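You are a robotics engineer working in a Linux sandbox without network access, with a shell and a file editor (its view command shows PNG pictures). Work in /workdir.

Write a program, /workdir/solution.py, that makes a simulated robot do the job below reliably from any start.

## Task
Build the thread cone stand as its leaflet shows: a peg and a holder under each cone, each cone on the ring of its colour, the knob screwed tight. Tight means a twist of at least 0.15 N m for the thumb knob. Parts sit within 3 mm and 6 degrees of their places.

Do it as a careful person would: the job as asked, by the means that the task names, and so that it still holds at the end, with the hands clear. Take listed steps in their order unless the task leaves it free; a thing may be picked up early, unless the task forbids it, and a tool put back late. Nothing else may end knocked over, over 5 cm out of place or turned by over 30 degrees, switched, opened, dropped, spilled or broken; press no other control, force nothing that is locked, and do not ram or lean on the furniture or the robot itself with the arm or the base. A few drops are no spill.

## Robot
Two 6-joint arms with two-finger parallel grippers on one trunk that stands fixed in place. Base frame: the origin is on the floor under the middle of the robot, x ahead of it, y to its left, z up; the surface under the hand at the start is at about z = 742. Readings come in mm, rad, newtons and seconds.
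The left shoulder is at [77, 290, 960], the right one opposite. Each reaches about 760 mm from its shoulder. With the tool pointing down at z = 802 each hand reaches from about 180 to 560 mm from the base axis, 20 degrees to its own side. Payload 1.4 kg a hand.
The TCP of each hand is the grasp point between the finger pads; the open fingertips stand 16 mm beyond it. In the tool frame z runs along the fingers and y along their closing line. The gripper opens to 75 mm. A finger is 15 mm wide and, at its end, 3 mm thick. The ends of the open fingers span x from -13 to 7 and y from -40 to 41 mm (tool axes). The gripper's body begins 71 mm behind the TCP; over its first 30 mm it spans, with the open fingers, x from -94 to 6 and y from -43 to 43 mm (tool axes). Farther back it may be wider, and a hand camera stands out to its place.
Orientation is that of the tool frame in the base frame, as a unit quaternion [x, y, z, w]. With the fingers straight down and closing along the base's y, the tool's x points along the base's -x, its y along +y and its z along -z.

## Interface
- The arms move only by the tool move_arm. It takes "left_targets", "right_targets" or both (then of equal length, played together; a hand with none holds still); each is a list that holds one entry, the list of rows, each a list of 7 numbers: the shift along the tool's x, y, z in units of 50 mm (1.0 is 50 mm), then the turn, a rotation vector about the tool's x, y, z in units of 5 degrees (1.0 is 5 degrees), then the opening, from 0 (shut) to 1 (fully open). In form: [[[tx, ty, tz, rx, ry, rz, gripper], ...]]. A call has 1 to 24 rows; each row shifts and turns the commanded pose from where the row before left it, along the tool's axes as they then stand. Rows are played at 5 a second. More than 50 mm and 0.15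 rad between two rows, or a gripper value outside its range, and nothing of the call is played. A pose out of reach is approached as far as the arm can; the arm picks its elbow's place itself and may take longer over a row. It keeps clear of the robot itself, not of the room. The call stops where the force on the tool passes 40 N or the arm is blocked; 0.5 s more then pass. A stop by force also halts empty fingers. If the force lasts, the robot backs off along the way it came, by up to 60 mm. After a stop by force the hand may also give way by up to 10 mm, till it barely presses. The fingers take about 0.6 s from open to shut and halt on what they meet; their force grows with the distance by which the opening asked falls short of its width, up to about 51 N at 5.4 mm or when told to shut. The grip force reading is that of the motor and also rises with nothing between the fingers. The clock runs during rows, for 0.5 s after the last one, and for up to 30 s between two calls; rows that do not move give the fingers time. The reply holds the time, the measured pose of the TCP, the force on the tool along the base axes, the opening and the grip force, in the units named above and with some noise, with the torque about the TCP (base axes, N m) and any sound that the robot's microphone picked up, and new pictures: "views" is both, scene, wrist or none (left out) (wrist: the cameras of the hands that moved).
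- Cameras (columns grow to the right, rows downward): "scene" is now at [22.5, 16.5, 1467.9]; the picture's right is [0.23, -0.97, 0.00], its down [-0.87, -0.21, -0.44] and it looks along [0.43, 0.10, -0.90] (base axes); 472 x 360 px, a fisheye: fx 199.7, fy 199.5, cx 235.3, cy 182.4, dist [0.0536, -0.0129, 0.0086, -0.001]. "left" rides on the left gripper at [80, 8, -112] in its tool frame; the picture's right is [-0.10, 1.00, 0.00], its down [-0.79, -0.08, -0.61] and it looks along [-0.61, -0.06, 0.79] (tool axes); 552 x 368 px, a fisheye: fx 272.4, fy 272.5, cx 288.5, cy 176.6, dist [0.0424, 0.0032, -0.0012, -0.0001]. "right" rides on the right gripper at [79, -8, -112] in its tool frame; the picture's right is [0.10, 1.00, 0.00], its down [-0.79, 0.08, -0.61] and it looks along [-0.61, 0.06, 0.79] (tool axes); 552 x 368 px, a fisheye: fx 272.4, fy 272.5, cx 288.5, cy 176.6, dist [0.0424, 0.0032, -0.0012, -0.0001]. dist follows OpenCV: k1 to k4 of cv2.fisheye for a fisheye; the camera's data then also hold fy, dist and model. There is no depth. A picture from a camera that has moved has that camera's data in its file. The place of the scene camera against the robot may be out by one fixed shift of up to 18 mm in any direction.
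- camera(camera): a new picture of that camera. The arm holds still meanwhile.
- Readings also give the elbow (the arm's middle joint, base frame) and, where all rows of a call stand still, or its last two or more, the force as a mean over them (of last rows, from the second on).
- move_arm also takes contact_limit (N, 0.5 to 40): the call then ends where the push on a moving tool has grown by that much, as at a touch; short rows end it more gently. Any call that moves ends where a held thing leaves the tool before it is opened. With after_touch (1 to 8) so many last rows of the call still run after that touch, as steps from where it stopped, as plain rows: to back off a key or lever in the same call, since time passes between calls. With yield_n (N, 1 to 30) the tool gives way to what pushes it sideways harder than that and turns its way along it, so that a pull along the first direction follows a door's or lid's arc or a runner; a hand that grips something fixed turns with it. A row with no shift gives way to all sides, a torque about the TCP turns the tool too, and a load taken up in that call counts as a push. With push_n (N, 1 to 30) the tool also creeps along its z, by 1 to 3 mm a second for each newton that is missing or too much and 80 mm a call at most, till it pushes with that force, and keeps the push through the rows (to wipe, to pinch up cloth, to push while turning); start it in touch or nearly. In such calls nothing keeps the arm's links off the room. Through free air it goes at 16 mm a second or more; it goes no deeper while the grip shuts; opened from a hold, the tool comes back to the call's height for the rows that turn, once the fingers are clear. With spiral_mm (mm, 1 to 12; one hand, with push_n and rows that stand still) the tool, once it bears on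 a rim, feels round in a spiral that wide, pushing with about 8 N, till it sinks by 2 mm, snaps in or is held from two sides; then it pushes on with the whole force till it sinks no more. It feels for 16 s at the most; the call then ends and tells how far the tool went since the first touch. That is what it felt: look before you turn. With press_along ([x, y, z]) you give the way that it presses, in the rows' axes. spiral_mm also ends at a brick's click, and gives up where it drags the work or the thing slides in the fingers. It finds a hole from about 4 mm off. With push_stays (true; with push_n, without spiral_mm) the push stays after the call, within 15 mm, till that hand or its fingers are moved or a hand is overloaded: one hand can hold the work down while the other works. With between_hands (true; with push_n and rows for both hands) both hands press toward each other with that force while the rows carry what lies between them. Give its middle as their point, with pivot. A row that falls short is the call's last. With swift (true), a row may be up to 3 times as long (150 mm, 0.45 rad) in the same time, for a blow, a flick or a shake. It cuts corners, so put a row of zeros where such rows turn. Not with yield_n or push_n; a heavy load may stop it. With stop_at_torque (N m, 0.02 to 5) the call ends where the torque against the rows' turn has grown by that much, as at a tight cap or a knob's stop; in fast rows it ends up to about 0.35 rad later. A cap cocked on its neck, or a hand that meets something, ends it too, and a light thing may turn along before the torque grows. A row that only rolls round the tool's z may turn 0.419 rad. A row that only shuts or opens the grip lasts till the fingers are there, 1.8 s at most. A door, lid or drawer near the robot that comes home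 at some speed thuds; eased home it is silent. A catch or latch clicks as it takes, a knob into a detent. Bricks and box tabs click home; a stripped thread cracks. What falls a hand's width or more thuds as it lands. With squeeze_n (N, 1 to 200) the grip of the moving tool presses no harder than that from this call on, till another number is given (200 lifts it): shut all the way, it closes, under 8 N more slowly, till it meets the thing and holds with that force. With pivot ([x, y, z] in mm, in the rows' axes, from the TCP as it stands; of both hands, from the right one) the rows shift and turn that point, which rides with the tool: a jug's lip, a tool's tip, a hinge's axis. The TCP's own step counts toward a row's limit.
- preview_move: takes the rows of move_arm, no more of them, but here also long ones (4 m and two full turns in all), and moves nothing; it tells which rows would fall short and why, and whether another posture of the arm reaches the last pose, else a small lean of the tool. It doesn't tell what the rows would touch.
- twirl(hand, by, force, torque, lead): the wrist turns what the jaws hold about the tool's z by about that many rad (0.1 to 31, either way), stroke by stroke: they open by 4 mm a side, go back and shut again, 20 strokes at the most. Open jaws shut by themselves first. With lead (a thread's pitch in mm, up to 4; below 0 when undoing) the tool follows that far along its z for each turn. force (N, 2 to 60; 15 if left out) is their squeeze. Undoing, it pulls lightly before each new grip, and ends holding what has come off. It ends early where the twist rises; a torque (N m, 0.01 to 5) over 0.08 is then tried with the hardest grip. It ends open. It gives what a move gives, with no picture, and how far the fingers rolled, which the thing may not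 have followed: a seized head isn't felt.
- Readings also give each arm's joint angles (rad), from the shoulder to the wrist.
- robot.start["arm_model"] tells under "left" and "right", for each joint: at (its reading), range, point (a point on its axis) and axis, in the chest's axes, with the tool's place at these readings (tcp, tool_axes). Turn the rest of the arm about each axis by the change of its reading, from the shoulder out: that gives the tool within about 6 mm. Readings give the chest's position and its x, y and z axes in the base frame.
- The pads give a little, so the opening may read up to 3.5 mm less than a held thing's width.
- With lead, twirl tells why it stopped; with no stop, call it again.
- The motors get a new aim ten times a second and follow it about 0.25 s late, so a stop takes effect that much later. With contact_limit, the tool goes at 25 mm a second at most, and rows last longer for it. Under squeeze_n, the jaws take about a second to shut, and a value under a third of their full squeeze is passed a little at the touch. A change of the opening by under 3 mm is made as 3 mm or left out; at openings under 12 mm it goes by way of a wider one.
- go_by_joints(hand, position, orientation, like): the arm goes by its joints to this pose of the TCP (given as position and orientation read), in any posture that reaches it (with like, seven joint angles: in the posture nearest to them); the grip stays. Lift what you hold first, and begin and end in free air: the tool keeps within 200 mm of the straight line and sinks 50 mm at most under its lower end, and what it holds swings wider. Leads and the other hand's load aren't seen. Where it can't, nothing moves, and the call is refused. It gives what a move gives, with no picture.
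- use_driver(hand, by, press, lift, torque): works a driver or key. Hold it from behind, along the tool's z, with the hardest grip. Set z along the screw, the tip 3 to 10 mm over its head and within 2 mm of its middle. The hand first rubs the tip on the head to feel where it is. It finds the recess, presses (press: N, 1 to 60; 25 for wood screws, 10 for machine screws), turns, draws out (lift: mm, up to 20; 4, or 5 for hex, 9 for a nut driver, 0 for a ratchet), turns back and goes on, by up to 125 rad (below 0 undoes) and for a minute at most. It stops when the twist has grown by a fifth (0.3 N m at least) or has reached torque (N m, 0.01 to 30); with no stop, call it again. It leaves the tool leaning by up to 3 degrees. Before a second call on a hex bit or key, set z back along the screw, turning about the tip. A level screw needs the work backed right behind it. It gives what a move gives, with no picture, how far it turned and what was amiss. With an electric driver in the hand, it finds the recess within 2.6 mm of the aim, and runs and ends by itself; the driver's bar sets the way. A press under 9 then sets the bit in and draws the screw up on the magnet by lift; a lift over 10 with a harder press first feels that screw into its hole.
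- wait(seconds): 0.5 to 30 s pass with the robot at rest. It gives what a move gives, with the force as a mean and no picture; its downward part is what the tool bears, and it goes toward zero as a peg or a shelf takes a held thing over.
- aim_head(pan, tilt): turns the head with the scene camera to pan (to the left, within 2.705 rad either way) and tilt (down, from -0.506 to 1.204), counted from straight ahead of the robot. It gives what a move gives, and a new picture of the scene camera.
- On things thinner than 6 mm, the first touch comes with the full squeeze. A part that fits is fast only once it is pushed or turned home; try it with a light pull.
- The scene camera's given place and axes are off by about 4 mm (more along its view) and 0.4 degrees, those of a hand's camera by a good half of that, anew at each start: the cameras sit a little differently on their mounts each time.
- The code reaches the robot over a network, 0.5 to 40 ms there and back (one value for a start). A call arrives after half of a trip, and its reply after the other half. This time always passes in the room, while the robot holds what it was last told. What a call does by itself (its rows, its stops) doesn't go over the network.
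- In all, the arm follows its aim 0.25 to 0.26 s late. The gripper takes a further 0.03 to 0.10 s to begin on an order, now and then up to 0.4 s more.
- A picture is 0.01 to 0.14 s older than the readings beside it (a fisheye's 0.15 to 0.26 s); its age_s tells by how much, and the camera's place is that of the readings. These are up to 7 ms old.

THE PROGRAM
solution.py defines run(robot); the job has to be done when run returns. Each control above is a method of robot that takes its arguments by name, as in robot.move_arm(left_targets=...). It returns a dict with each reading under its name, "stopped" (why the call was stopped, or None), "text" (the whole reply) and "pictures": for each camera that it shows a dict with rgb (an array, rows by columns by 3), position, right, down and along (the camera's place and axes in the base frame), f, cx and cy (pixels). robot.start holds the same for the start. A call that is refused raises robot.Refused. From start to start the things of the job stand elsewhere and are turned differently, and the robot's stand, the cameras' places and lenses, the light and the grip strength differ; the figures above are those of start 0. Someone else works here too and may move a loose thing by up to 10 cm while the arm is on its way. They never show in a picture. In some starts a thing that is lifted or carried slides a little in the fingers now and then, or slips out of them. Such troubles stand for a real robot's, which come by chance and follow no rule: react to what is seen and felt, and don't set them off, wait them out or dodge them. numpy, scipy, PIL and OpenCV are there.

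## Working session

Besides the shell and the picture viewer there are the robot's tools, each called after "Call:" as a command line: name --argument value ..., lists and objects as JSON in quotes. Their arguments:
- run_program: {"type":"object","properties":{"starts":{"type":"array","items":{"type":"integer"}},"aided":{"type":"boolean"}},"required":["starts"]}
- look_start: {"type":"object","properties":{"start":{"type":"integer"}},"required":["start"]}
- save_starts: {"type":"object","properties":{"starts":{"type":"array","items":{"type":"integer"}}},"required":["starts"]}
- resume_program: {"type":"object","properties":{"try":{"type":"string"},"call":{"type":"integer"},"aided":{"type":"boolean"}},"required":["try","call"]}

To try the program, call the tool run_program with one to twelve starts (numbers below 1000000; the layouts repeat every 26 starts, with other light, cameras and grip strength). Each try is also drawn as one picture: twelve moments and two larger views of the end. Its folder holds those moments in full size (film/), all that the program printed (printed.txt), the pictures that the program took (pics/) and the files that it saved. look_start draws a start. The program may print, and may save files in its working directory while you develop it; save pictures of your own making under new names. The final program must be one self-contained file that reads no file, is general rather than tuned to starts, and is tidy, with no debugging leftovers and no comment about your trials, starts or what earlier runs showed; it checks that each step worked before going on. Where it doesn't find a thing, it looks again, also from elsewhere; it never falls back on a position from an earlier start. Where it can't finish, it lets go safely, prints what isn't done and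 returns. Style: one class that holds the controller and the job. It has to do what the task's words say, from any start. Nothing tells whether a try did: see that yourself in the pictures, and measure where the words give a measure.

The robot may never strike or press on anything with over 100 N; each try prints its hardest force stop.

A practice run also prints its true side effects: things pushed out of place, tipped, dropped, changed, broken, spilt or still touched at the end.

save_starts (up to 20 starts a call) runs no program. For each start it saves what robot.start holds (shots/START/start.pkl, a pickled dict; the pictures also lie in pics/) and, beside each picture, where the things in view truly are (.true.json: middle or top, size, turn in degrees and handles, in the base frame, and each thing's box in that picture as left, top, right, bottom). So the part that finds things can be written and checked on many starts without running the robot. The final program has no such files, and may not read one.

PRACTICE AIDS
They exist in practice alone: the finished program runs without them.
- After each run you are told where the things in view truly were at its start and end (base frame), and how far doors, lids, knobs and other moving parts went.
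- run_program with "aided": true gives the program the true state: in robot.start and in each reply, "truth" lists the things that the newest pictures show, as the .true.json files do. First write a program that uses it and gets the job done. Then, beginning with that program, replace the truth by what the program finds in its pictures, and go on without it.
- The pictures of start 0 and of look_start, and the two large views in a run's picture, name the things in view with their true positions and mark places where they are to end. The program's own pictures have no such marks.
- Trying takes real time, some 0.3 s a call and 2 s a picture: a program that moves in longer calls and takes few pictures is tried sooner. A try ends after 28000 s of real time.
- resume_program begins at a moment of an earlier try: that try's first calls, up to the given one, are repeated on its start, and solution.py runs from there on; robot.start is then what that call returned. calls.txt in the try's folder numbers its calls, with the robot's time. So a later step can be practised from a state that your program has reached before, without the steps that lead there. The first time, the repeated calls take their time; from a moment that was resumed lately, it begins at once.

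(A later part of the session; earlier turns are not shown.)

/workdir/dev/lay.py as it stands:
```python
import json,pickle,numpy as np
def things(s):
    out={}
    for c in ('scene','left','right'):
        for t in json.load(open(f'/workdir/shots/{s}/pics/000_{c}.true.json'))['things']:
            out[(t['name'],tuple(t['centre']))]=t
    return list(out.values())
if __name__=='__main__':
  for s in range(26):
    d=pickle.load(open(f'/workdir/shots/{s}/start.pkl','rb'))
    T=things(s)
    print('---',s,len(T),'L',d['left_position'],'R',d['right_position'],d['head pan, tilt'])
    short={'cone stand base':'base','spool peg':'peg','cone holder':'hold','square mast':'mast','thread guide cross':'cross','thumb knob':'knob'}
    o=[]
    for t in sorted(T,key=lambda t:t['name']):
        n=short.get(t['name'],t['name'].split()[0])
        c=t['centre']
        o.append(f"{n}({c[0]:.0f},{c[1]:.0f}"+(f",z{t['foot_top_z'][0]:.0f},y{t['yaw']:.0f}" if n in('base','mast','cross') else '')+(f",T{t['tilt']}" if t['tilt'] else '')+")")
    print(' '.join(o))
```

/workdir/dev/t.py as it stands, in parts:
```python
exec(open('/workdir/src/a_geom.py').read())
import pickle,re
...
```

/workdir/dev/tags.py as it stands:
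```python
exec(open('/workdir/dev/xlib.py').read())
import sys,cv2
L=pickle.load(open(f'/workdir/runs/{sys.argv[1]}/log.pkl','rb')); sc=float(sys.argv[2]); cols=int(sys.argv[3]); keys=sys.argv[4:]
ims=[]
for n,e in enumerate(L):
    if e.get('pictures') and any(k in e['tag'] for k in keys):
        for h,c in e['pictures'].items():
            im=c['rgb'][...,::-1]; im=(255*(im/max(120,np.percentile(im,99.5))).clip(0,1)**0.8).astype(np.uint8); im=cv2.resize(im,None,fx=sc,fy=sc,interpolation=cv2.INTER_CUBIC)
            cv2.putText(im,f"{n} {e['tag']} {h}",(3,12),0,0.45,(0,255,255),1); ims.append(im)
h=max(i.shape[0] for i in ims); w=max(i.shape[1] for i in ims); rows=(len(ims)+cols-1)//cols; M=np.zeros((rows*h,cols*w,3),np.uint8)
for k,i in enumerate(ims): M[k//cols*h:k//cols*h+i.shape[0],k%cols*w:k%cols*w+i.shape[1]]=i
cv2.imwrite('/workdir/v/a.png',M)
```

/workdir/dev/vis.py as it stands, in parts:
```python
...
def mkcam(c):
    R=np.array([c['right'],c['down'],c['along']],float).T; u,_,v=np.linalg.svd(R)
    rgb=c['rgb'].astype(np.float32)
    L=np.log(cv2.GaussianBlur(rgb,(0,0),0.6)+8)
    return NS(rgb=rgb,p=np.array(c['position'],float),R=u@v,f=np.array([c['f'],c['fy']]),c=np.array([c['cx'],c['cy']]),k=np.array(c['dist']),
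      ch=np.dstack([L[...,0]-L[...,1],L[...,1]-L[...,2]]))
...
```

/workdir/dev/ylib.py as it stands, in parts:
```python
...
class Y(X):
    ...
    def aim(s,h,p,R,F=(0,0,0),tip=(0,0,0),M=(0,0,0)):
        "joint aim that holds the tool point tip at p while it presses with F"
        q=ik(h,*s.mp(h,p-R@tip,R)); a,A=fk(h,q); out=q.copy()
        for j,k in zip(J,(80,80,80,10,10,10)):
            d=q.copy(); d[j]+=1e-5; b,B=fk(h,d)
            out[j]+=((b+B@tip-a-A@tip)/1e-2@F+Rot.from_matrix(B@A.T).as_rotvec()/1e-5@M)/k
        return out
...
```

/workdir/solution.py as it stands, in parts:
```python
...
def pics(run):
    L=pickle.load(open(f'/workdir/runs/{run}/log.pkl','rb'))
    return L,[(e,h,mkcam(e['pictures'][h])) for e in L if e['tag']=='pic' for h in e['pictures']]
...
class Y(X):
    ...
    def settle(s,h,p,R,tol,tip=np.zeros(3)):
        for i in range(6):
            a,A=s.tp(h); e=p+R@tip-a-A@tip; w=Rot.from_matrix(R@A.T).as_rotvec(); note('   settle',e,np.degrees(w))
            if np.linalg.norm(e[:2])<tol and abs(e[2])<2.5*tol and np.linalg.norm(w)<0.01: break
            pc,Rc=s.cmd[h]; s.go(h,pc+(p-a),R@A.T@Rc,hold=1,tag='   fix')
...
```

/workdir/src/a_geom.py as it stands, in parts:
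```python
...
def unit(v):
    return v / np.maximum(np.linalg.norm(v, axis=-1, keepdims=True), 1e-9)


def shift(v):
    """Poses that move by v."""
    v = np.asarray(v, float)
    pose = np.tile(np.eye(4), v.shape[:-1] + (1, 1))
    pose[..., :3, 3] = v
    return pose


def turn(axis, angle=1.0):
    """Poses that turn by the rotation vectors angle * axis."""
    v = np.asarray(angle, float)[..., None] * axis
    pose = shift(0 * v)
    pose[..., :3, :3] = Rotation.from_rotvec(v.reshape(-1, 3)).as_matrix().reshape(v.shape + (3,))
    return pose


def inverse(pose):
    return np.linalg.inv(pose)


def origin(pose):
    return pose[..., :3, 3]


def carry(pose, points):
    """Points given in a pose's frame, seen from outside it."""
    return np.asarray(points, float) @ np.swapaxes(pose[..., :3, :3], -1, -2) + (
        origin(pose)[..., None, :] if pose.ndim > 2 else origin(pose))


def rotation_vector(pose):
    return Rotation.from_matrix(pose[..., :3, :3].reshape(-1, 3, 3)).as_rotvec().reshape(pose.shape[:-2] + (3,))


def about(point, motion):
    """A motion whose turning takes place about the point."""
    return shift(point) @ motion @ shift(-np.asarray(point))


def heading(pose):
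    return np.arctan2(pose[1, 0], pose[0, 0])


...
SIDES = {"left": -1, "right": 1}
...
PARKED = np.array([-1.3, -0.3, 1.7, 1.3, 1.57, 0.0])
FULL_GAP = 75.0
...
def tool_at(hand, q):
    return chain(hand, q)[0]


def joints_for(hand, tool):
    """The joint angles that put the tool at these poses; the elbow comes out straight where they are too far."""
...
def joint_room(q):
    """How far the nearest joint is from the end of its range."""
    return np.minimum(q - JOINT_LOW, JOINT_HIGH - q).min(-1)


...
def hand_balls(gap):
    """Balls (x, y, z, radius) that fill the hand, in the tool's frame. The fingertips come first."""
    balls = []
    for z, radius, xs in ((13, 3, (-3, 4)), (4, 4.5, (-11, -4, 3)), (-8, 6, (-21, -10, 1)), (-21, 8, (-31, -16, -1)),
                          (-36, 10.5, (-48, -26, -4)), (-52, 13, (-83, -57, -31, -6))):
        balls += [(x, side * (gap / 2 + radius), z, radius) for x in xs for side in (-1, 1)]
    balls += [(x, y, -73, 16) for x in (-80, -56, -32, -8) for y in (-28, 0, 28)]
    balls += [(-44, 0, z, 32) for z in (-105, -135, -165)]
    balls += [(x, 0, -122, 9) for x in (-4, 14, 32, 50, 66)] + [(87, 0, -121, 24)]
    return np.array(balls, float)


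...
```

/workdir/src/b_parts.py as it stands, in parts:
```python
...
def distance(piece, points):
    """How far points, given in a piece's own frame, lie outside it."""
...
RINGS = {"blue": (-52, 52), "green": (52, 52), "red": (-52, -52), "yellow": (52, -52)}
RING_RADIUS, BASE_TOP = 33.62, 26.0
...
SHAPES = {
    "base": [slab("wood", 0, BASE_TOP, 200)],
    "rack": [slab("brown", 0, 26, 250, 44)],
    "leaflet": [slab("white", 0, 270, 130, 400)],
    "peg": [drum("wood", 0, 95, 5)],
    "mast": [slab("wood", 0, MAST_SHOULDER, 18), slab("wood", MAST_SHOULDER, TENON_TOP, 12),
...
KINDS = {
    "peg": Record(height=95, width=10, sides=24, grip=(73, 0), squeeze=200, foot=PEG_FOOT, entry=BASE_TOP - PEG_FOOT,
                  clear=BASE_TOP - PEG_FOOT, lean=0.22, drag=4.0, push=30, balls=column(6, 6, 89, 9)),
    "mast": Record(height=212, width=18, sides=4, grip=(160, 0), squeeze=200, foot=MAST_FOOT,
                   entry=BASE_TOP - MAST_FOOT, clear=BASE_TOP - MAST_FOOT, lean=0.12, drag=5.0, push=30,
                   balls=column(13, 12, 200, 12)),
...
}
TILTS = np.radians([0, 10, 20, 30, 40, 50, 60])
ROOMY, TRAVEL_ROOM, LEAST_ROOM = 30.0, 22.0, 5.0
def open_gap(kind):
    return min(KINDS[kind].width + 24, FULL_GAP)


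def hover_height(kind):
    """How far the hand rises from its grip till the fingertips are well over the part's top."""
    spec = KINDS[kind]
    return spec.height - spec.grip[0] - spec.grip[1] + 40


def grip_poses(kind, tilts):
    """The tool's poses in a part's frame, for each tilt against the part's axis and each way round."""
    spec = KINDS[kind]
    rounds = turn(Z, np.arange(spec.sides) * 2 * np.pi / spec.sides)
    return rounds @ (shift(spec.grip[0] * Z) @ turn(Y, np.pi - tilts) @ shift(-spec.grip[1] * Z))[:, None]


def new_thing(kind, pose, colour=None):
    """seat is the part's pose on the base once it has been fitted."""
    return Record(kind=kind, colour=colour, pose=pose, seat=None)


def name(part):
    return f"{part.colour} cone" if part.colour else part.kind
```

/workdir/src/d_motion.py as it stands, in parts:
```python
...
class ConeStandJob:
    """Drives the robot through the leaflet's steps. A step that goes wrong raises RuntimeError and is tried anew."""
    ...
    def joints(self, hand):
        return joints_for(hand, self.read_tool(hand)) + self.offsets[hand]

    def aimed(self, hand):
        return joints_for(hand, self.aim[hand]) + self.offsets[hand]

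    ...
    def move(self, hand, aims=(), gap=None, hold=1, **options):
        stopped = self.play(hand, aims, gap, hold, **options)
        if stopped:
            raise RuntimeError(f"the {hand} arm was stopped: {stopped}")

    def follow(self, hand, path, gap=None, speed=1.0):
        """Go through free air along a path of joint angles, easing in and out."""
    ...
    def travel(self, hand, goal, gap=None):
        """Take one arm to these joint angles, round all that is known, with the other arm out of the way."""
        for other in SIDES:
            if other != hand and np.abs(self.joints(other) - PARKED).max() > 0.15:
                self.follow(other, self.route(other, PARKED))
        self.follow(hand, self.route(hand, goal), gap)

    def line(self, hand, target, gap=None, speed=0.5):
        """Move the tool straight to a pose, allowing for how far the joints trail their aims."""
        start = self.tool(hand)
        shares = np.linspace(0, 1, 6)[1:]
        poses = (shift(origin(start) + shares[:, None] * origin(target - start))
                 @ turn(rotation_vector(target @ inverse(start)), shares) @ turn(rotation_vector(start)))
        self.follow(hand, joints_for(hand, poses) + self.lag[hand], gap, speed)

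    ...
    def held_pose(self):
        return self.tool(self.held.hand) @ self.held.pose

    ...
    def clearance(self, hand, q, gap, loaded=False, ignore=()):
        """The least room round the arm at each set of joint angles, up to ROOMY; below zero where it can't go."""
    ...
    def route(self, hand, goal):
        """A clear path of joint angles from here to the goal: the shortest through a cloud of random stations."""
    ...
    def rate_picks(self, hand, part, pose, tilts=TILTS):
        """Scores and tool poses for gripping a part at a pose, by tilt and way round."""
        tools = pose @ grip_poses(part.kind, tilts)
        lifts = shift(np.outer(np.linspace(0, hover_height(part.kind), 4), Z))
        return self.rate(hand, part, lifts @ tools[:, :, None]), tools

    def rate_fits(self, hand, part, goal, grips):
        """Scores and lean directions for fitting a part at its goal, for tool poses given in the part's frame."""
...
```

```bash
cd /workdir; python - <<'E'
s=open('src/a_geom.py').read()
s=s.replace("(x, y, -73, 16)","(x, y, -78, 16)")
open('src/a_geom.py','w').write(s)
s=open('src/b_parts.py').read()
s=s.replace("TILTS = np.radians([0, 10,","TILTS = np.radians([-20, -10, 0, 10,")
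open('src/b_parts.py','w').write(s)
E
cat > src/c_vision.py <<'E'


# ---------------------------------------------------------------------------------------------------- seeing

# How each ring differs from the wood round it, in log(red / green) and log(green / blue).
RING_HUES = {"blue": (-0.74, -1.0), "green": (-0.85, 0.15), "red": (0.85, -0.39), "yellow": (-0.14, 0.83)}


def camera_pose(picture):
    axes = Rotation.from_matrix(np.array([picture["right"], picture["down"], picture["along"]], float).T)
    return shift(picture["position"]) @ turn(axes.as_rotvec())


def new_view(picture, pose):
    """A picture with its lens and pose; tone holds log(red / green), log(green / blue) and log brightness."""
    logs = np.log(cv2.GaussianBlur(picture["rgb"].astype(np.float32), (0, 0), 0.6) + 8)
    tone = np.dstack([logs[..., 0] - logs[..., 1], logs[..., 1] - logs[..., 2], logs.mean(-1)])
    return Record(pose=pose, rgb=picture["rgb"], tone=tone, focal=np.array([picture["f"], picture["fy"]]),
                  centre=np.array([picture["cx"], picture["cy"]]), lens=np.r_[picture["dist"][::-1], 1])


def project(view, points, pose=None):
    local = carry(inverse(view.pose if pose is None else pose), points)
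    off = np.hypot(local[..., 0], local[..., 1]) + 1e-9
    angle = np.minimum(np.arctan2(off, local[..., 2]), 1.5)
    return view.centre + view.focal * local[..., :2] * (angle * np.polyval(view.lens, angle ** 2) / off)[..., None]


def rays(view, pixels):
    flat = (np.asarray(pixels, float) - view.centre) / view.focal
    angle = bent = np.linalg.norm(flat, axis=-1) + 1e-9
    for _ in range(6):
        angle = bent / np.polyval(view.lens, angle ** 2)
    local = np.concatenate([flat * (np.sin(angle) / bent)[..., None], np.cos(angle)[..., None]], -1)
    return local @ view.pose[:3, :3].T


def sample(image, pixels):
    flat = np.asarray(pixels, np.float32).reshape(-1, 2)
    padded = np.vstack([flat, np.zeros((1024 - len(flat) % 1024, 2), np.float32)]).reshape(-1, 1024, 2)
    values = cv2.remap(image, padded, None, cv2.INTER_LINEAR, borderMode=cv2.BORDER_REPLICATE)
    return values.reshape((-1,) + image.shape[2:])[:len(flat)].reshape(np.shape(pixels)[:-1] + image.shape[2:])


def in_picture(view, pixels):
    return np.all((pixels > 3) & (pixels < np.array(view.tone.shape[1::-1]) - 4), -1)


def ring_marks(count=48):
    """Points along the middle of the base's rings, the outward direction there, and what to weigh the tone by."""
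    outward = turn(Z, np.arange(count) * 2 * np.pi / count)[:, :3, 0]
    points = np.vstack([np.r_[at, BASE_TOP] + RING_RADIUS * outward for at in RINGS.values()])
    hues = np.repeat([(*RING_HUES[colour], 0) for colour in RINGS], count, 0)
    return points, np.tile(outward, (len(RINGS), 1)), hues / (hues ** 2).sum(1, keepdims=True)


def ring_scores(view, cameras):
    """How well the rings show, for each of many camera poses in the base's frame."""
    points, outward, hues = (marks[::3] for marks in ring_marks())
    pixels = project(view, np.vstack([points, points - 6.5 * outward, points + 6.5 * outward]), cameras)
    pixels = pixels.reshape(len(cameras), 3, -1, 2)
    strength = (sample(view.tone, pixels) * hues).sum(-1)
    return (np.clip(strength[:, 0] - strength[:, 1:].max(1), 0, 0.7) * in_picture(view, pixels[:, 0])).mean(1)


def fit_rings(view, camera):
    """Refine a camera's pose in the base's frame from the four rings. Returns it with the share of the rings seen."""
    points, outward, hues = ring_marks()
    for reach in (7, 3, 2):
        steps = np.arange(-reach - 7, reach + 7.01, 0.25)
        pixels = project(view, points[:, None] + steps[:, None] * outward[:, None], camera[None])
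        strength = (sample(view.tone, pixels) * hues[:, None]).sum(-1)
        smooth = uniform_filter1d(strength, 17, axis=1)
        ridge = smooth[:, 24:-24] - np.maximum(smooth[:, :-48], smooth[:, 48:])
        window = ridge.argmax(1)[:, None] + np.arange(49)
        profile = np.take_along_axis(strength, window, 1)
        before, after = profile[:, :5].mean(1), profile[:, -5:].mean(1)
        seen = (ridge.max(1) > 0.4) & in_picture(view, pixels).all(1) & (np.abs(before - after) < 0.3)
        if seen.sum() < 20:
            return camera, 0.0
        profile = profile - np.linspace(before, after, 49).T
        weight = np.clip(profile / np.maximum(profile.max(1, keepdims=True), 1e-3) - 0.25, 1e-6, 0.5)
        found = project(view, points + np.average(steps[window], 1, weight)[:, None] * outward, camera)[seen]
        along = unit(project(view, points + np.cross(Z, outward), camera) - project(view, points, camera))[seen]
        across = along[:, ::-1] * [-1, 1]
        fit = least_squares(lambda x: ((project(view, points[seen], camera @ nudge(x)) - found) * across).sum(1),
                            np.zeros(6), loss="cauchy", f_scale=0.5)
        camera = camera @ nudge(fit.x)
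    return camera, (np.abs(fit.fun) < 0.7).sum() / len(points)


def nudge(x):
    """A small motion: three shifts in mm, then three turns in degrees."""
    return shift(x[..., :3]) @ turn(np.radians(x[..., 3:]))


def grid(*axes):
    return np.stack(np.meshgrid(*axes, indexing="ij"), -1).reshape(-1, len(axes))
E
cat > src/e_see.py <<'E'

    # ------------------------------------------------------------------------------------------------ looking

    def look(self, hand):
        """A picture from a hand's camera."""
        view = new_view(self.robot.camera(camera=hand)["pictures"][hand], self.tool(hand) @ self.mount[hand])
        view.hand, view.joints = hand, self.joints(hand)
        return view

    def sight_base(self, view, spread):
        """The camera's pose in the base's frame, where it may be turned by so many degrees, and the share seen."""
        swings = np.linspace(-spread, spread, 2 * int(spread / 0.75) + 1)
        cameras = inverse(self.base.pose) @ view.pose @ turn(np.radians(grid(swings, swings, swings[::4])))
        return fit_rings(view, cameras[ring_scores(view, cameras).argmax()])

    def set_base(self, pose):
        self.base.pose = pose
        for thing in self.things:
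            if thing.seat is not None:
                thing.pose = pose @ thing.seat

    def calibration_stations(self, hand, count=7):
        """Joint angles from which a hand's camera sees the whole base, as unlike each other as can be."""
        middle = carry(self.base.pose, BASE_TOP * Z)
        yaw, tilt, roll, away = grid(np.radians(np.arange(-180, 180, 15)), np.radians([0, 20, 40, 55]),
                                     np.radians([-20, 0, 20]), [70, 130, 200]).T
        tools = (shift(middle) @ turn(Z, yaw) @ turn(Y, np.pi - tilt) @ turn(X, roll)
                 @ shift(np.outer(away, [0.1, 0, -1]) - 15 * X))
        q = joints_for(hand, tools)
        usable = self.clearance(hand, q, FULL_GAP) >= ROOMY - 2
        q, away = q[usable], away[usable]
        chosen = [np.argmin(np.abs(q[:, 5]) + np.abs(q[:, 4] - np.pi / 2) + away / 100)]
        while len(chosen) < count:
            unlike = np.linalg.norm(np.clip(q[:, None] - q[chosen], -1, 1), axis=-1).min(1)
            chosen.append(np.argmax(unlike * (1 - away / 500)))
        return sorted(q[chosen], key=lambda angles: angles[5])

    def calibrate(self):
        """Find what the joints' readings and the cameras' mounts are off by, from views of the base's rings."""
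        sights = []
        for hand in SIDES:
            for station in self.calibration_stations(hand):
                self.travel(hand, station)
                view = self.look(hand)
                camera, share = self.sight_base(view, 6)
                self.note('cal', hand, share)  #dbg
                if share > 0.4:
                    sights.append((hand, view.joints - self.offsets[hand], camera))
        sigmas = np.r_[np.tile([0.6, 0.5, 0.5, 2, 1.5, 2, 2.5, 2.5, 2.5, 0.25, 0.25, 0.25], 2), 15, 15, 15, 3]

        def unpack(x):
            return ({hand: np.radians(x[12 * k:12 * k + 6]) for k, hand in enumerate(SIDES)},
                    {hand: self.mount[hand] @ nudge(x[12 * k + 6:12 * k + 12]) for k, hand in enumerate(SIDES)},
                    self.base.pose @ shift(x[24:27]) @ turn(Z, np.radians(x[27])))

        def misfit(x):
            offsets, mounts, base = unpack(x)
            errors = [x / sigmas]
            for hand, q, camera in sights:
                error = inverse(base @ camera) @ tool_at(hand, q + offsets[hand]) @ mounts[hand]
                errors += [(carry(error, [0, -30, 160]) - [0, -30, 160]) / 0.7, np.degrees(rotation_vector(error)) / 0.16]
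            return np.concatenate(errors)

        fit = least_squares(misfit, np.zeros(28), loss="soft_l1", f_scale=2)
        self.offsets, self.mount, base = unpack(fit.x)
        self.note('calibrated', len(sights), fit.x, 'rms', np.sqrt(np.mean(fit.fun[28:] ** 2)), 'base', origin(base))  #dbg
        self.set_base(base)
        self.table = base[2, 3]

    def find_base_again(self, hand, point):
        """Set the base's pose from a fresh picture, so that it is right against this hand at a point on the base."""
        view = self.look(hand)
        camera, share = self.sight_base(view, 3)
        if share > 0.2:
            seen = view.pose @ inverse(camera)
            pose = shift(carry(seen, point)) @ turn(Z, heading(seen)) @ shift(-point)
            self.note('base', share, origin(pose - self.base.pose), np.degrees(rotation_vector(seen @ inverse(self.base.pose))))  #dbg
            self.set_base(pose)
        else: self.note('NO BASE', share)  #dbg
        return view
E
cat > src/f_job.py <<'E'

    # ------------------------------------------------------------------------------------------------ handling

    def pick(self, hand, part, grip):
        """Take a part with the tool at the pose grip in the part's frame, and lift it clear."""
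        spec, above = KINDS[part.kind], shift(hover_height(part.kind) * Z)
        self.travel(hand, joints_for(hand, above @ part.pose @ grip))
        self.inspect(hand, part)
        self.line(hand, shift(8 * Z) @ part.pose @ grip, open_gap(part.kind))
        self.line(hand, part.pose @ grip, speed=0.2)
        self.settle(hand, part.pose @ grip)
        self.note('at grip', origin(self.tool(hand) - part.pose @ grip))  #dbg
        self.move(hand, gap=0, hold=3, squeeze_n=spec.squeeze)
        self.held = Record(hand=hand, part=part, pose=inverse(self.tool(hand)) @ part.pose)
        self.note('gap', self.reading[hand + '_finger_gap'], self.reading[hand + '_grip_force'])  #dbg
        self.line(hand, shift(35 * Z) @ self.tool(hand), speed=0.3)
        self.check_hold(self.look(hand))

    def let_go(self):
        """Take the load off the arm, open the fingers and rise clear of the part."""
        hand, part = self.held.hand, self.held.part
        self.move(hand, [self.joints(hand)], hold=0)
        part.pose, self.held = self.held_pose(), None
        self.move(hand, [self.joints(hand)], open_gap(part.kind), hold=3)
        self.lag[hand] = np.zeros(6)
        self.line(hand, shift(hover_height(part.kind) * Z) @ self.tool(hand))

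    def bring(self, seat):
        """Carry the held part to just above its seat. Returns the goal as seen from there, and the way to lean."""
        hand, part = self.held.hand, self.held.part
        spec = KINDS[part.kind]
        seats = seat @ turn(Z, np.arange(spec.sides) * 2 * np.pi / spec.sides)
        score, ways = self.rate_fits(hand, part, self.base.pose @ seat, inverse(seat) @ seats @ inverse(self.held.pose))
        best = score.argmax()
        self.note('bring', name(part), score[best], ways[best])  #dbg
        above = shift((spec.clear + 22) * Z)
        self.travel(hand, joints_for(hand, above @ self.base.pose @ seats[best] @ inverse(self.held.pose)))
        self.check_hold(self.find_base_again(hand, origin(seat) + spec.entry * Z))
        return self.base.pose @ seats[best], ways[best]

    def hook_in(self, goal, way, aside):
        """Lean the part so that its rim catches in the opening, draw it to the middle and stand it up."""
        spec, hand = KINDS[self.held.part.kind], self.held.hand
        mouth = shift(spec.entry * Z + aside * np.cross(Z, way)) @ goal
        draw = np.sign(spec.drag) * way

        def at(height, along, lean):
            return shift(height * Z + along * draw) @ about(origin(mouth), turn(np.cross(Z, way), lean * spec.lean)) @ mouth

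        back, tool = -abs(spec.drag), inverse(self.held.pose)
        self.line(hand, at(spec.clear - spec.entry + 14, back, 1) @ tool, speed=0.4)
        self.settle(hand, at(spec.clear - spec.entry + 14, back, 1) @ tool)
        self.line(hand, at(5, back, 1) @ tool, speed=0.2)
        self.trace('hover', mouth, way)  #dbg
        self.bear([(at(z, back, 1), -push * Z) for z, push in ((2.5, 0), (0, 0), (0, 1.5), (0, 3), (0, 3.5))])
        self.trace('touch', mouth, way)  #dbg
        across = np.cross(Z, way)
        self.bear([(at(-1, back * (1 - share), 1), 2.5 * share * draw + sway * across - 3.5 * Z)
                   for share, sway in ((0.3, 0), (0.6, 1), (0.8, -1), (1, 1), (1, -1), (1, 0))])
        self.trace('drag', mouth, way)  #dbg
        self.bear([(at(-1 - 3 * share, 0, 1 - share), 2.5 * (1 - share) * draw - 4.5 * Z) for share in np.arange(1, 7) / 6])
        self.trace('upright', mouth, way)  #dbg

    def push_home(self, goal):
        """Press the part down into its place with a force that grows slowly. Returns how far above it it is."""
        spec = KINDS[self.held.part.kind]
        pushes = np.linspace(5, spec.push, int(spec.push / 1.3))
        for stage in np.array_split(pushes, int(spec.push / 6)):
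            here = shift(origin(self.held_pose() - goal)) @ goal
            self.bear([(here, -push * Z) for push in stage])
            self.trace(f'push {stage[-1]:.0f}', goal, X)  #dbg
        here = shift(origin(self.held_pose() - goal)) @ goal
        self.bear([(shift(0.1 * (spec.push - push) * Z) @ here, -push * Z) for push in np.linspace(spec.push, 2, 5)])
        self.trace('eased', goal, X)  #dbg
        return origin(self.held_pose() - goal)[2]

    def slide_down(self, goal, height, push):
        """Lower the part along its goal's axis from where it is to a height above the goal."""
        start = origin(self.held_pose() - goal)
        heights = np.linspace(start[2], height, int(abs(start[2] - height) / 8) + 2)[1:]
        self.bear([(shift([*start[:2], z]) @ goal, -push * Z) for z in heights])

    def fit(self, seat):
        """Put the held part in its seat on the base and let go of it."""
        part, hand = self.held.part, self.held.hand
        spec = KINDS[part.kind]
        goal, way = self.bring(seat)
        for aside in (0, 2, -2, 0, 4, -4):
            if spec.lean:
                self.hook_in(goal, way, aside)
                if origin(self.held_pose() - goal)[2] > spec.entry - 2:
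                    self.note('MISSED')  #dbg
                    self.lag[hand] = np.zeros(6)
                    self.line(hand, shift((spec.entry + 14) * Z) @ goal @ inverse(self.held.pose))
                    continue
            else:
                self.settle(hand, shift((spec.clear + 22) * Z) @ goal @ inverse(self.held.pose))
                self.line(hand, shift(10 * Z) @ goal @ inverse(self.held.pose))
            if part.kind == "knob":
                return self.screw(seat, goal)
            if spec.entry > 20:
                self.slide_down(goal, 2, 1)
                self.trace('slid', goal, X)  #dbg
            self.push_home(goal)
            self.let_go()
            part.seat = seat
            self.set_base(self.base.pose)
            self.verify(hand, part)
            return
        raise RuntimeError(f"the {name(part)} did not go in")

    def set_down(self, spot):
        """Stand the held part on the table."""
        hand, tool = self.held.hand, inverse(self.held.pose)
        self.travel(hand, joints_for(hand, shift(40 * Z) @ spot @ tool))
        self.line(hand, shift(6 * Z) @ spot @ tool)
        self.bear([(shift(z * Z) @ spot, -push * Z) for z, push in ((3, 0), (0, 0), (0, 1.5), (0, 3))])
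        self.let_go()

    def relay(self, part, goals):
        """Move a part that can't be fitted from where it is to a free spot from which it can."""
        spec = KINDS[part.kind]
        spots = np.c_[grid(np.arange(250, 600, 35), np.arange(-420, 421, 35)), np.zeros(250)] + self.table * Z
        room = np.min([distance(piece, carry(inverse(thing.pose @ piece.frame), spots + 12 * Z))
                       for thing in self.things if thing is not part for piece in SHAPES[thing.kind]], 0)
        radius = max(np.hypot(x, y) + r for x, y, _, r in spec.balls)
        detour = (np.linalg.norm(spots - origin(part.pose), axis=1) + np.linalg.norm(spots - origin(goals[0]), axis=1)
                  + np.abs(spots[:, 0] - 380) - 3 * np.minimum(room - radius, 90))
        picks = {hand: self.rate_picks(hand, part, part.pose) for hand in SIDES}
        fits = {hand: np.max([self.rate_fits(hand, part, goal, grip_poses(part.kind, TILTS))[0].max(1) for goal in goals], 0)
                for hand in SIDES}
        best = None
        for count, index in enumerate(index for index in np.argsort(detour) if room[index] > radius + 25):
            spot = shift(spots[index]) @ turn(Z, self.random.uniform(0, 2 * np.pi))
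            there = {hand: self.rate_picks(hand, part, spot) for hand in SIDES}
            onward = max(np.minimum(there[hand][0].max(1), fits[hand]).max() for hand in SIDES)
            for hand in SIDES:
                scores = np.minimum(picks[hand][0].max(1), there[hand][0].max(1)) - np.abs(TILTS - 0.2)
                k = scores.argmax()
                score = scores[k] + onward
                if np.isfinite(score) and (best is None or score > best[0]):
                    tool = picks[hand][1][k, picks[hand][0][k].argmax()]
                    grip = inverse(part.pose) @ tool
                    best = score, hand, grip, there[hand][1][k, there[hand][0][k].argmax()] @ inverse(grip)
            if best and count >= 15:
                break
        if best is None:
            raise RuntimeError(f"the {name(part)} can't be brought to its place")
        _, hand, grip, spot = best
        self.note('RELAY', name(part), hand, origin(part.pose), origin(spot), best[0])  #dbg
        self.pick(hand, part, grip)
        self.set_down(spot)

    # ------------------------------------------------------------------------------------------------ the steps

    def open_seats(self, kind):
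        """The seats of a kind of part that are still empty, by the colour of their ring."""
        places = RINGS if kind in ("peg", "holder", "cone") else {None: (0, 0)}
        seats = {colour: shift([*at, KINDS[kind].foot]) for colour, at in places.items()}
        taken = [thing.seat for thing in self.things if thing.kind == kind and thing.seat is not None]
        return {colour: seat for colour, seat in seats.items() if not any(np.allclose(seat, other) for other in taken)}

    def fit_next(self, kind):
        """Fit one more part of a kind: of those that suit each other, the pair whose seat is farthest away."""
        seats = self.open_seats(kind)
        parts = [thing for thing in self.things if thing.kind == kind and thing.seat is None]
        goals = [self.base.pose @ seat for seat in seats.values()]
        plans = self.plan(parts, goals)
        scores = np.array([[-1000 if part.colour not in (None, colour) else plans[i, j].score if (i, j) in plans else -30
                            for j, colour in enumerate(seats)] for i, part in enumerate(parts)])
        i, j = max(zip(*linear_sum_assignment(-scores)), key=lambda pair: min(scores[pair], 25) + 0.05 * goals[pair[1]][0, 3])
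        if (i, j) not in plans:
            return self.relay(parts[i], goals[j:j + 1])
        plan = plans[i, j]
        self.note('=====', name(plan.part), plan.hand, np.degrees(plan.tilt), plan.score, origin(plan.part.pose), list(seats)[j])  #dbg
        self.pick(plan.hand, plan.part, plan.grip)
        self.fit(list(seats.values())[j])

    def screw(self, seat, goal):
        raise SystemExit

    def build(self):
        self.survey()
        for kind in KINDS:
            while self.open_seats(kind):
                self.fit_next(kind)
E
cat > dev/aided.py <<'E'

import pickle,time,traceback
np.set_printoptions(precision=1,suppress=True,linewidth=220)
KN={'cone stand base':'base','spool peg':'peg','cone holder':'holder','square mast':'mast','thread guide cross':'cross','thumb knob':'knob','peg holder':'rack','cone stand leaflet':'leaflet'}
def tkind(t): return KN.get(t['name'],'cone' if 'thread cone' in t['name'] else None)
def tpose(t):
    k=tkind(t); H=KINDS[k].height if k in KINDS else t['foot_top_z'][1]-t['foot_top_z'][0]
    return shift([*t['centre'][:2],(t['centre'][2]-H/2+t['foot_top_z'][0])/2])@turn(Z,np.radians(t['yaw']))
class Spy:
    def __init__(s,r): s.r=r; s.start=r.start; s.Refused=r.Refused; s.n=0; s.truth=r.start.get('truth',[]); s.pics=[]; s.job=None; s.last=r.start
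    def __getattr__(s,k):
        f=getattr(s.r,k)
        def g(**kw):
            out=f(**kw); s.n+=1
            if 'clock' in out: s.last=out
            if out.get('pictures'):
                s.truth=out.get('truth',[]); j=s.job
                for c,p in out['pictures'].items():
                    s.pics.append(dict(n=s.n,cam=c,pic=p,truth=s.truth,state=j.state(),reading={a:b for a,b in s.last.items() if a not in('pictures','truth')}))
            if k=='move_arm' or k=='twirl':
                t=[l for l in out['text'].split('\n') if not l.startswith(('left_','right_','chest','head','clock','left j','right j','stops so far'))]
                if t: s.job.note('   TEXT',t)
            return out
        return g
class Dev(ConeStandJob):
    def __init__(s,robot):
        s.f=open('notes.txt','w'); ConeStandJob.__init__(s,Spy(robot)); s.robot.job=s; s.marks={}
    def state(s): return pickle.dumps({k:v for k,v in s.__dict__.items() if k not in('robot','f','reading','views','marks')})
    def note(s,*a): print(f"{s.robot.n:4d} {s.robot.last['clock']:6.1f}",*[f'{v:.2f}' if isinstance(v,float) else v for v in a],file=s.f,flush=True)
    def mark(s): s.marks[s.robot.n]=s.state()
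    def trace(s,tag,goal,way):
        d=origin(s.held_pose()-goal); h=s.held.hand; s.mark()
        s.note('  ',tag,np.array([d@way,d@np.cross(Z,way),d[2]]),'rot',np.degrees(rotation_vector(s.held_pose()@inverse(goal))),'F',s.reading[h+'_ft_force'],'T',s.reading[h+'_torque'])
    def fit_next(s,kind): s.mark(); s.note('MARK',kind); return ConeStandJob.fit_next(s,kind)
    def dump(s): pickle.dump(s.robot.pics,open('pics.pkl','wb')); pickle.dump(s.marks,open('marks.pkl','wb'))
    def load(s,run,n):
        s.__dict__.update(pickle.loads(pickle.load(open(f'/workdir/runs/{run}/marks.pkl','rb'))[n])); s.robot.n=n
class Aided(Dev):
    def near(s,part,pose=None):
        P=origin(part.pose if pose is None else pose)
        c=[t for t in s.robot.truth if tkind(t)==part.kind and (part.colour is None or part.colour in t['name'])]
        return min(c,key=lambda t:np.linalg.norm(origin(tpose(t))-P)) if c else None
    def absorb(s,T):
        for t in T:
            k=tkind(t)
            if k is None: continue
            P=tpose(t)
            if any(o.kind==k and np.linalg.norm(origin(o.pose-P))<15 for o in s.things): continue
            if k=='leaflet': s.note('leaflet',t); P=P@turn(Z,np.pi/2)
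            if k=='rack': s.note('rack',t)
            s.things.append(new_thing(k,P,t['name'].split()[0] if k=='cone' else None))
    def survey(s):
        s.absorb(s.robot.truth); s.base=[t for t in s.things if t.kind=='base'][0]; s.table=s.base.pose[2,3]
        for h in SIDES: s.follow(h,s.route(h,PARKED))
        s.robot.aim_head(pan=0.0,tilt=1.0); s.absorb(s.robot.truth)
        if not any(t.kind=='rack' for t in s.things):
            m=[t for t in s.things if t.kind=='mast'][0]; s.things.append(new_thing('rack',m.pose@turn(Z,np.pi)@shift([100,0,-6])))
        if not any(t.kind=='leaflet' for t in s.things):
            b=origin(s.base.pose); s.things.append(new_thing('leaflet',shift([b[0]+347,b[1]-9,b[2]])))
        true=s.base.pose; s.calibrate(); s.drift=s.base.pose@inverse(true); s.note('drift',origin(s.base.pose-true),np.degrees(heading(s.drift)))
        for t in s.things:
            if t.kind not in('base','trunk'): t.pose=s.drift@t.pose
    def inspect(s,hand,part):
        s.look(hand); t=s.near(part)
        if t is None: s.note('NOT SEEN'); return
        P=s.drift@tpose(t); d=origin(P-part.pose)
        if np.linalg.norm(d)>4: s.note('MOVED',d,t)
        part.pose=shift(d)@part.pose
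    def check_hold(s,view):
        P=s.held_pose(); t=s.near(s.held.part,P)
        if t: 
            e=carry(s.drift,t['centre'])-carry(P,KINDS[s.held.part.kind].height/2*Z)
            s.note('  hold err',e,'tilt',t['tilt'],np.degrees(np.arccos(P[2,2].clip(-1,1))),'gap',s.reading[s.held.hand+'_finger_gap'],'SLIP' if np.linalg.norm(e)>5 else '')
            if np.linalg.norm(e)>25: raise RuntimeError('lost')
    def verify(s,hand,part):
        s.look(hand); t=s.near(part); b=s.near(s.base)
        if t and b: s.note('VERIFY',name(part),carry(inverse(tpose(b)),t['centre'])-KINDS[part.kind].height/2*Z-origin(part.seat),'tilt',t['tilt'],'base',b['centre'],b['yaw'])
def run(robot):
    job=Aided(robot)
    try: main(job)
    except (Exception,SystemExit): job.note(traceback.format_exc()[-900:])
    finally: job.dump()
E
cat > dev/b.sh <<'E'
cd /workdir; cat src/[a-f]_*.py dev/aided.py $1 > solution.py; python -c "import ast;ast.parse(open('solution.py').read())"
E
echo "def main(job): job.build()" > dev/m0.py; sh dev/b.sh dev/m0.py
cat > dev/fake.py <<'E'
import sys,os,time
sys.path.insert(0,'/workdir/dev'); os.makedirs('/tmp/fk',exist_ok=True); os.chdir('/tmp/fk')
exec(open('/workdir/solution.py').read())
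from lay import things
class Fake:
    Refused=ValueError
    def __init__(s,n):
        s.start=pickle.load(open(f'/workdir/shots/{n}/start.pkl','rb')); s.start['truth']=things(n); s.r=dict(s.start); s.t=0
        s.T={h:shift(s.r[h+'_position'])@turn(Rotation.from_quat(s.r[h+'_orientation']).as_rotvec()) for h in SIDES}
    def move_arm(s,**kw):
        for h in SIDES:
            for r in kw.get(h+'_targets',[[]])[0]:
                r=np.array(r); assert np.linalg.norm(r[:3])<=1 and np.linalg.norm(r[3:6])*5<=np.degrees(.15)
                s.T[h]=s.T[h]@shift(r[:3]*50)@turn(np.radians(r[3:6]*5)); s.t+=.2
            s.r[h+'_position']=origin(s.T[h]).tolist(); s.r[h+'_orientation']=Rotation.from_matrix(s.T[h][:3,:3]).as_quat().tolist()
        s.t+=.5; s.r.update(clock=s.t,text='',stopped=None,pictures={}); return dict(s.r)
    def camera(s,camera): return dict(pictures={camera:s.start['pictures'][camera]},truth=s.start['truth'])
    def aim_head(s,**k): return {**s.r,**s.camera('scene')}
class A(Aided):
    def sight_base(s,v,sp): return inverse(s.base.pose)@v.pose,1.
    def inspect(s,*a): pass
    def check_hold(s,*a): pass
    def verify(s,*a): pass
    def bear(s,steps,**k): return Aided.bear(s,[(p,np.zeros(3)) for p,*f in steps],**k)
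for n in sys.argv[1:]:
    t0=time.time(); job=A(Fake(int(n)))
    try: main(job)
    except SystemExit: print(n,'ok',job.robot.n,round(job.robot.last['clock']),round(time.time()-t0),[l[12:60] for l in open('notes.txt') if 'RELAY' in l])
    except Exception: print(n,traceback.format_exc()[-500:])
E
python dev/fake.py 11 0 7
```

```text
11 Traceback (most recent call last):
  File "/workdir/dev/fake.py", line 27, in <module>
    try: main(job)
         ~~~~^^^^^
  File "<string>", line 964, in main
  File "<string>", line 881, in build
  File "<string>", line 915, in fit_next
  File "<string>", line 868, in fit_next
  File "<string>", line 843, in relay
RuntimeError: the holder can't be brought to its place

0 string>", line 647, in calibration_stations
    return _wrapfunc(a, 'argmin', axis=axis, out=out, **kwds)
    return bound(*args, **kwds)
ValueError: attempt to get argmin of an empty sequence

7 Traceback (most recent call last):
  File "/workdir/dev/fake.py", line 27, in <module>
    try: main(job)
         ~~~~^^^^^
  File "<string>", line 964, in main
  File "<string>", line 881, in build
  File "<string>", line 915, in fit_next
  File "<string>", line 868, in fit_next
  File "<string>", line 843, in relay
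RuntimeError: the knob can't be brought to its place
```

```bash
cd /workdir; python dev/tags.py 010_start11 0.9 3 'cross above' 'cross pre' 'cross lifted' 'cross held' 'cross side' 'cross shut'
```

```text
(no output)
```

View /workdir/v/a.png

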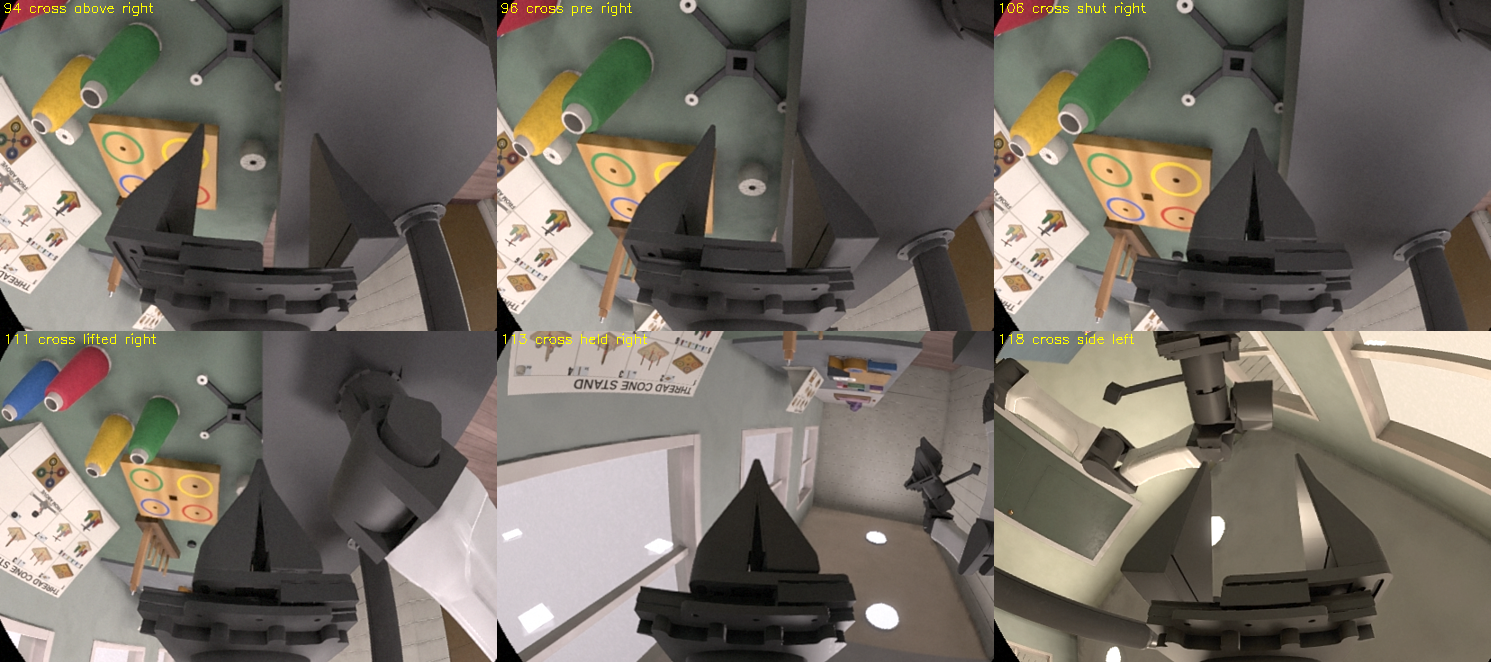

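```bash
cd /workdir; cat > dev/t.py <<'E'
exec(open('/workdir/dev/vis.py').read())
L=pickle.load(open('/workdir/runs/010_start11/log.pkl','rb'))
def pl(n,uvs):
    c=mkcam(L[n]['pictures']['right']); c.p,c.R=L[n]['campose']; d=rays(c,np.array(uvs)/0.9); print(n,c.p)
    for z in (830,840,850,860): print('  ',z,[(c.p+k*(z-c.p[2])/k[2])[0].round(1) for k in d])
pl(94,[(288,20),(283,100),(279,200)]); pl(96,[(797-497,20),(790-497,100),(778-497,200)]); pl(96,[(787-497,20),(781-497,100),(771-497,200)]); pl(111,[(263,20),(262,100)])
L,P=pics('014_start11'); c=P[0][2]; d=rays(c,(240,254.5)); print([(z,(c.p+d*(z-c.p[2])/d[2])[0].round(1)) for z in (830,840,850,860)])
E
python dev/t.py
cat > dev/m1.py <<'E'
def main(job):
    job.absorb(job.robot.truth); job.base=[t for t in job.things if t.kind=='base'][0]; job.table=job.base.pose[2,3]
    rng=np.random.default_rng(0); out=[]; h='right'
    job.travel(h,joints_for(h,shift([380,-200,1000])@turn(Y,np.pi-0.2))); q0=job.aimed(h)
    for gap in (54,):
      job.move(h,gap=gap,hold=3)
      while len(out)<900:
        T=shift([rng.uniform(150,200),rng.uniform(-420,120),rng.uniform(750,810)])@turn(Z,rng.uniform(-np.pi,np.pi))@turn(Y,np.pi-rng.uniform(-.5,1.1))
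        Ts=shift(np.outer(np.r_[180,np.arange(150,-1,-10)],X))@T; q=joints_for(h,Ts)
        if joint_room(q).min()<0.03: continue
        qs=np.vstack([np.linspace(q0,q[0],7)[1:-1],q]); P=np.concatenate([job.aim[h][None],tool_at(h,qs)]); D=inverse(P[:-1])@P[1:]
        rows=np.c_[origin(D)/50,np.degrees(rotation_vector(D))/5,np.full(len(D),gap/75)].tolist()
        out.append((gap,qs,job.robot.r.preview_move(right_targets=[rows])['text']))
    pickle.dump(out,open('prev.pkl','wb'))
E
sh dev/b.sh dev/m1.py
```

```text
94 [ 178.17 -299.24 1006.81]
   830 [np.float64(162.1), np.float64(163.5), np.float64(161.3)]
   840 [np.float64(163.0), np.float64(164.3), np.float64(162.3)]
   850 [np.float64(163.9), np.float64(165.2), np.float64(163.2)]
   860 [np.float64(164.8), np.float64(166.0), np.float64(164.2)]
96 [ 186.04 -294.37  978.3 ]
   830 [np.float64(164.6), np.float64(165.6), np.float64(168.6)]
   840 [np.float64(166.0), np.float64(167.0), np.float64(169.8)]
   850 [np.float64(167.5), np.float64(168.3), np.float64(171.0)]
   860 [np.float64(168.9), np.float64(169.7), np.float64(172.1)]
96 [ 186.04 -294.37  978.3 ]
   830 [np.float64(170.4), np.float64(171.9), np.float64(175.9)]
   840 [np.float64(171.5), np.float64(172.9), np.float64(176.5)]
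   850 [np.float64(172.5), np.float64(173.8), np.float64(177.2)]
   860 [np.float64(173.6), np.float64(174.8), np.float64(177.9)]
111 [ 161.82 -417.9  1059.25]
   830 [np.float64(161.3), np.float64(162.0)]
   840 [np.float64(161.4), np.float64(161.9)]
   850 [np.float64(161.4), np.float64(161.9)]
   860 [np.float64(161.4), np.float64(161.9)]
[(830, np.float64(171.8)), (840, np.float64(169.6)), (850, np.float64(167.5)), (860, np.float64(165.4))]
```

Call:
run_program --starts '[11]' --aided true

```text
start 11: the program ran to its end; ended at 35 s after 903 calls; force stops 0; side effects: none; picture: runs/015_start11/film.png
truly, at the start (base frame, mm): cone stand base middle [361.0, 4.0, 753.0], turned -100.0 degrees; spool peg middle [479.0, 349.0, 793.0], turned -93.0 degrees; cone holder middle [199.0, -25.0, 754.0], turned -135.0 degrees; red thread cone middle [414.0, -310.0, 797.0], turned -95.0 degrees; spool peg middle [477.0, 299.0, 793.0], turned -93.0 degrees; cone holder middle [378.0, 456.0, 754.0], turned 133.0 degrees; yellow thread cone middle [419.0, -182.0, 797.0], turned -81.0 degrees; spool peg middle [475.0, 249.0, 793.0], turned -93.0 degrees; cone holder middle [508.0, -90.0, 754.0], turned -33.0 degrees; green thread cone middle [326.0, -207.0, 797.0], turned -96.0 degrees; spool peg middle [473.0, 199.0, 793.0], turned -93.0 degrees; cone holder middle [253.0, 391.0, 754.0], turned -140.0 degrees; blue thread cone middle [516.0, -307.0, 797.0], turned -15.0 degrees; square mast middle [470.0, 149.0, 852.0], turned -93.0 degrees; thread guide cross middle [205.0, -199.0, 749.0], turned -7.0 degrees; thumb knob middle [388.0, 278.0, 749.0], turned 45.0 degrees
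truly, at the end (base frame, mm): cone stand base middle [361.0, 4.0, 753.0], turned -100.0 degrees; spool peg middle [479.0, 349.0, 793.0], turned -93.0 degrees; cone holder middle [199.0, -25.0, 754.0], turned -135.0 degrees; red thread cone middle [414.0, -310.0, 797.0], turned -95.0 degrees; spool peg middle [477.0, 299.0, 793.0], turned -93.0 degrees; cone holder middle [378.0, 456.0, 754.0], turned 133.0 degrees; yellow thread cone middle [419.0, -182.0, 797.0], turned -81.0 degrees; spool peg middle [475.0, 249.0, 793.0], turned -93.0 degrees; cone holder middle [508.0, -90.0, 754.0], turned -33.0 degrees; green thread cone middle [326.0, -207.0, 797.0], turned -96.0 degrees; spool peg middle [473.0, 199.0, 793.0], turned -93.0 degrees; cone holder middle [253.0, 391.0, 754.0], turned -140.0 degrees; blue thread cone middle [516.0, -307.0, 797.0], turned -15.0 degrees; square mast middle [470.0, 149.0, 852.0], turned -93.0 degrees; thread guide cross middle [205.0, -199.0, 749.0], turned -7.0 degrees; thumb knob middle [388.0, 278.0, 749.0], turned 45.0 degrees
```

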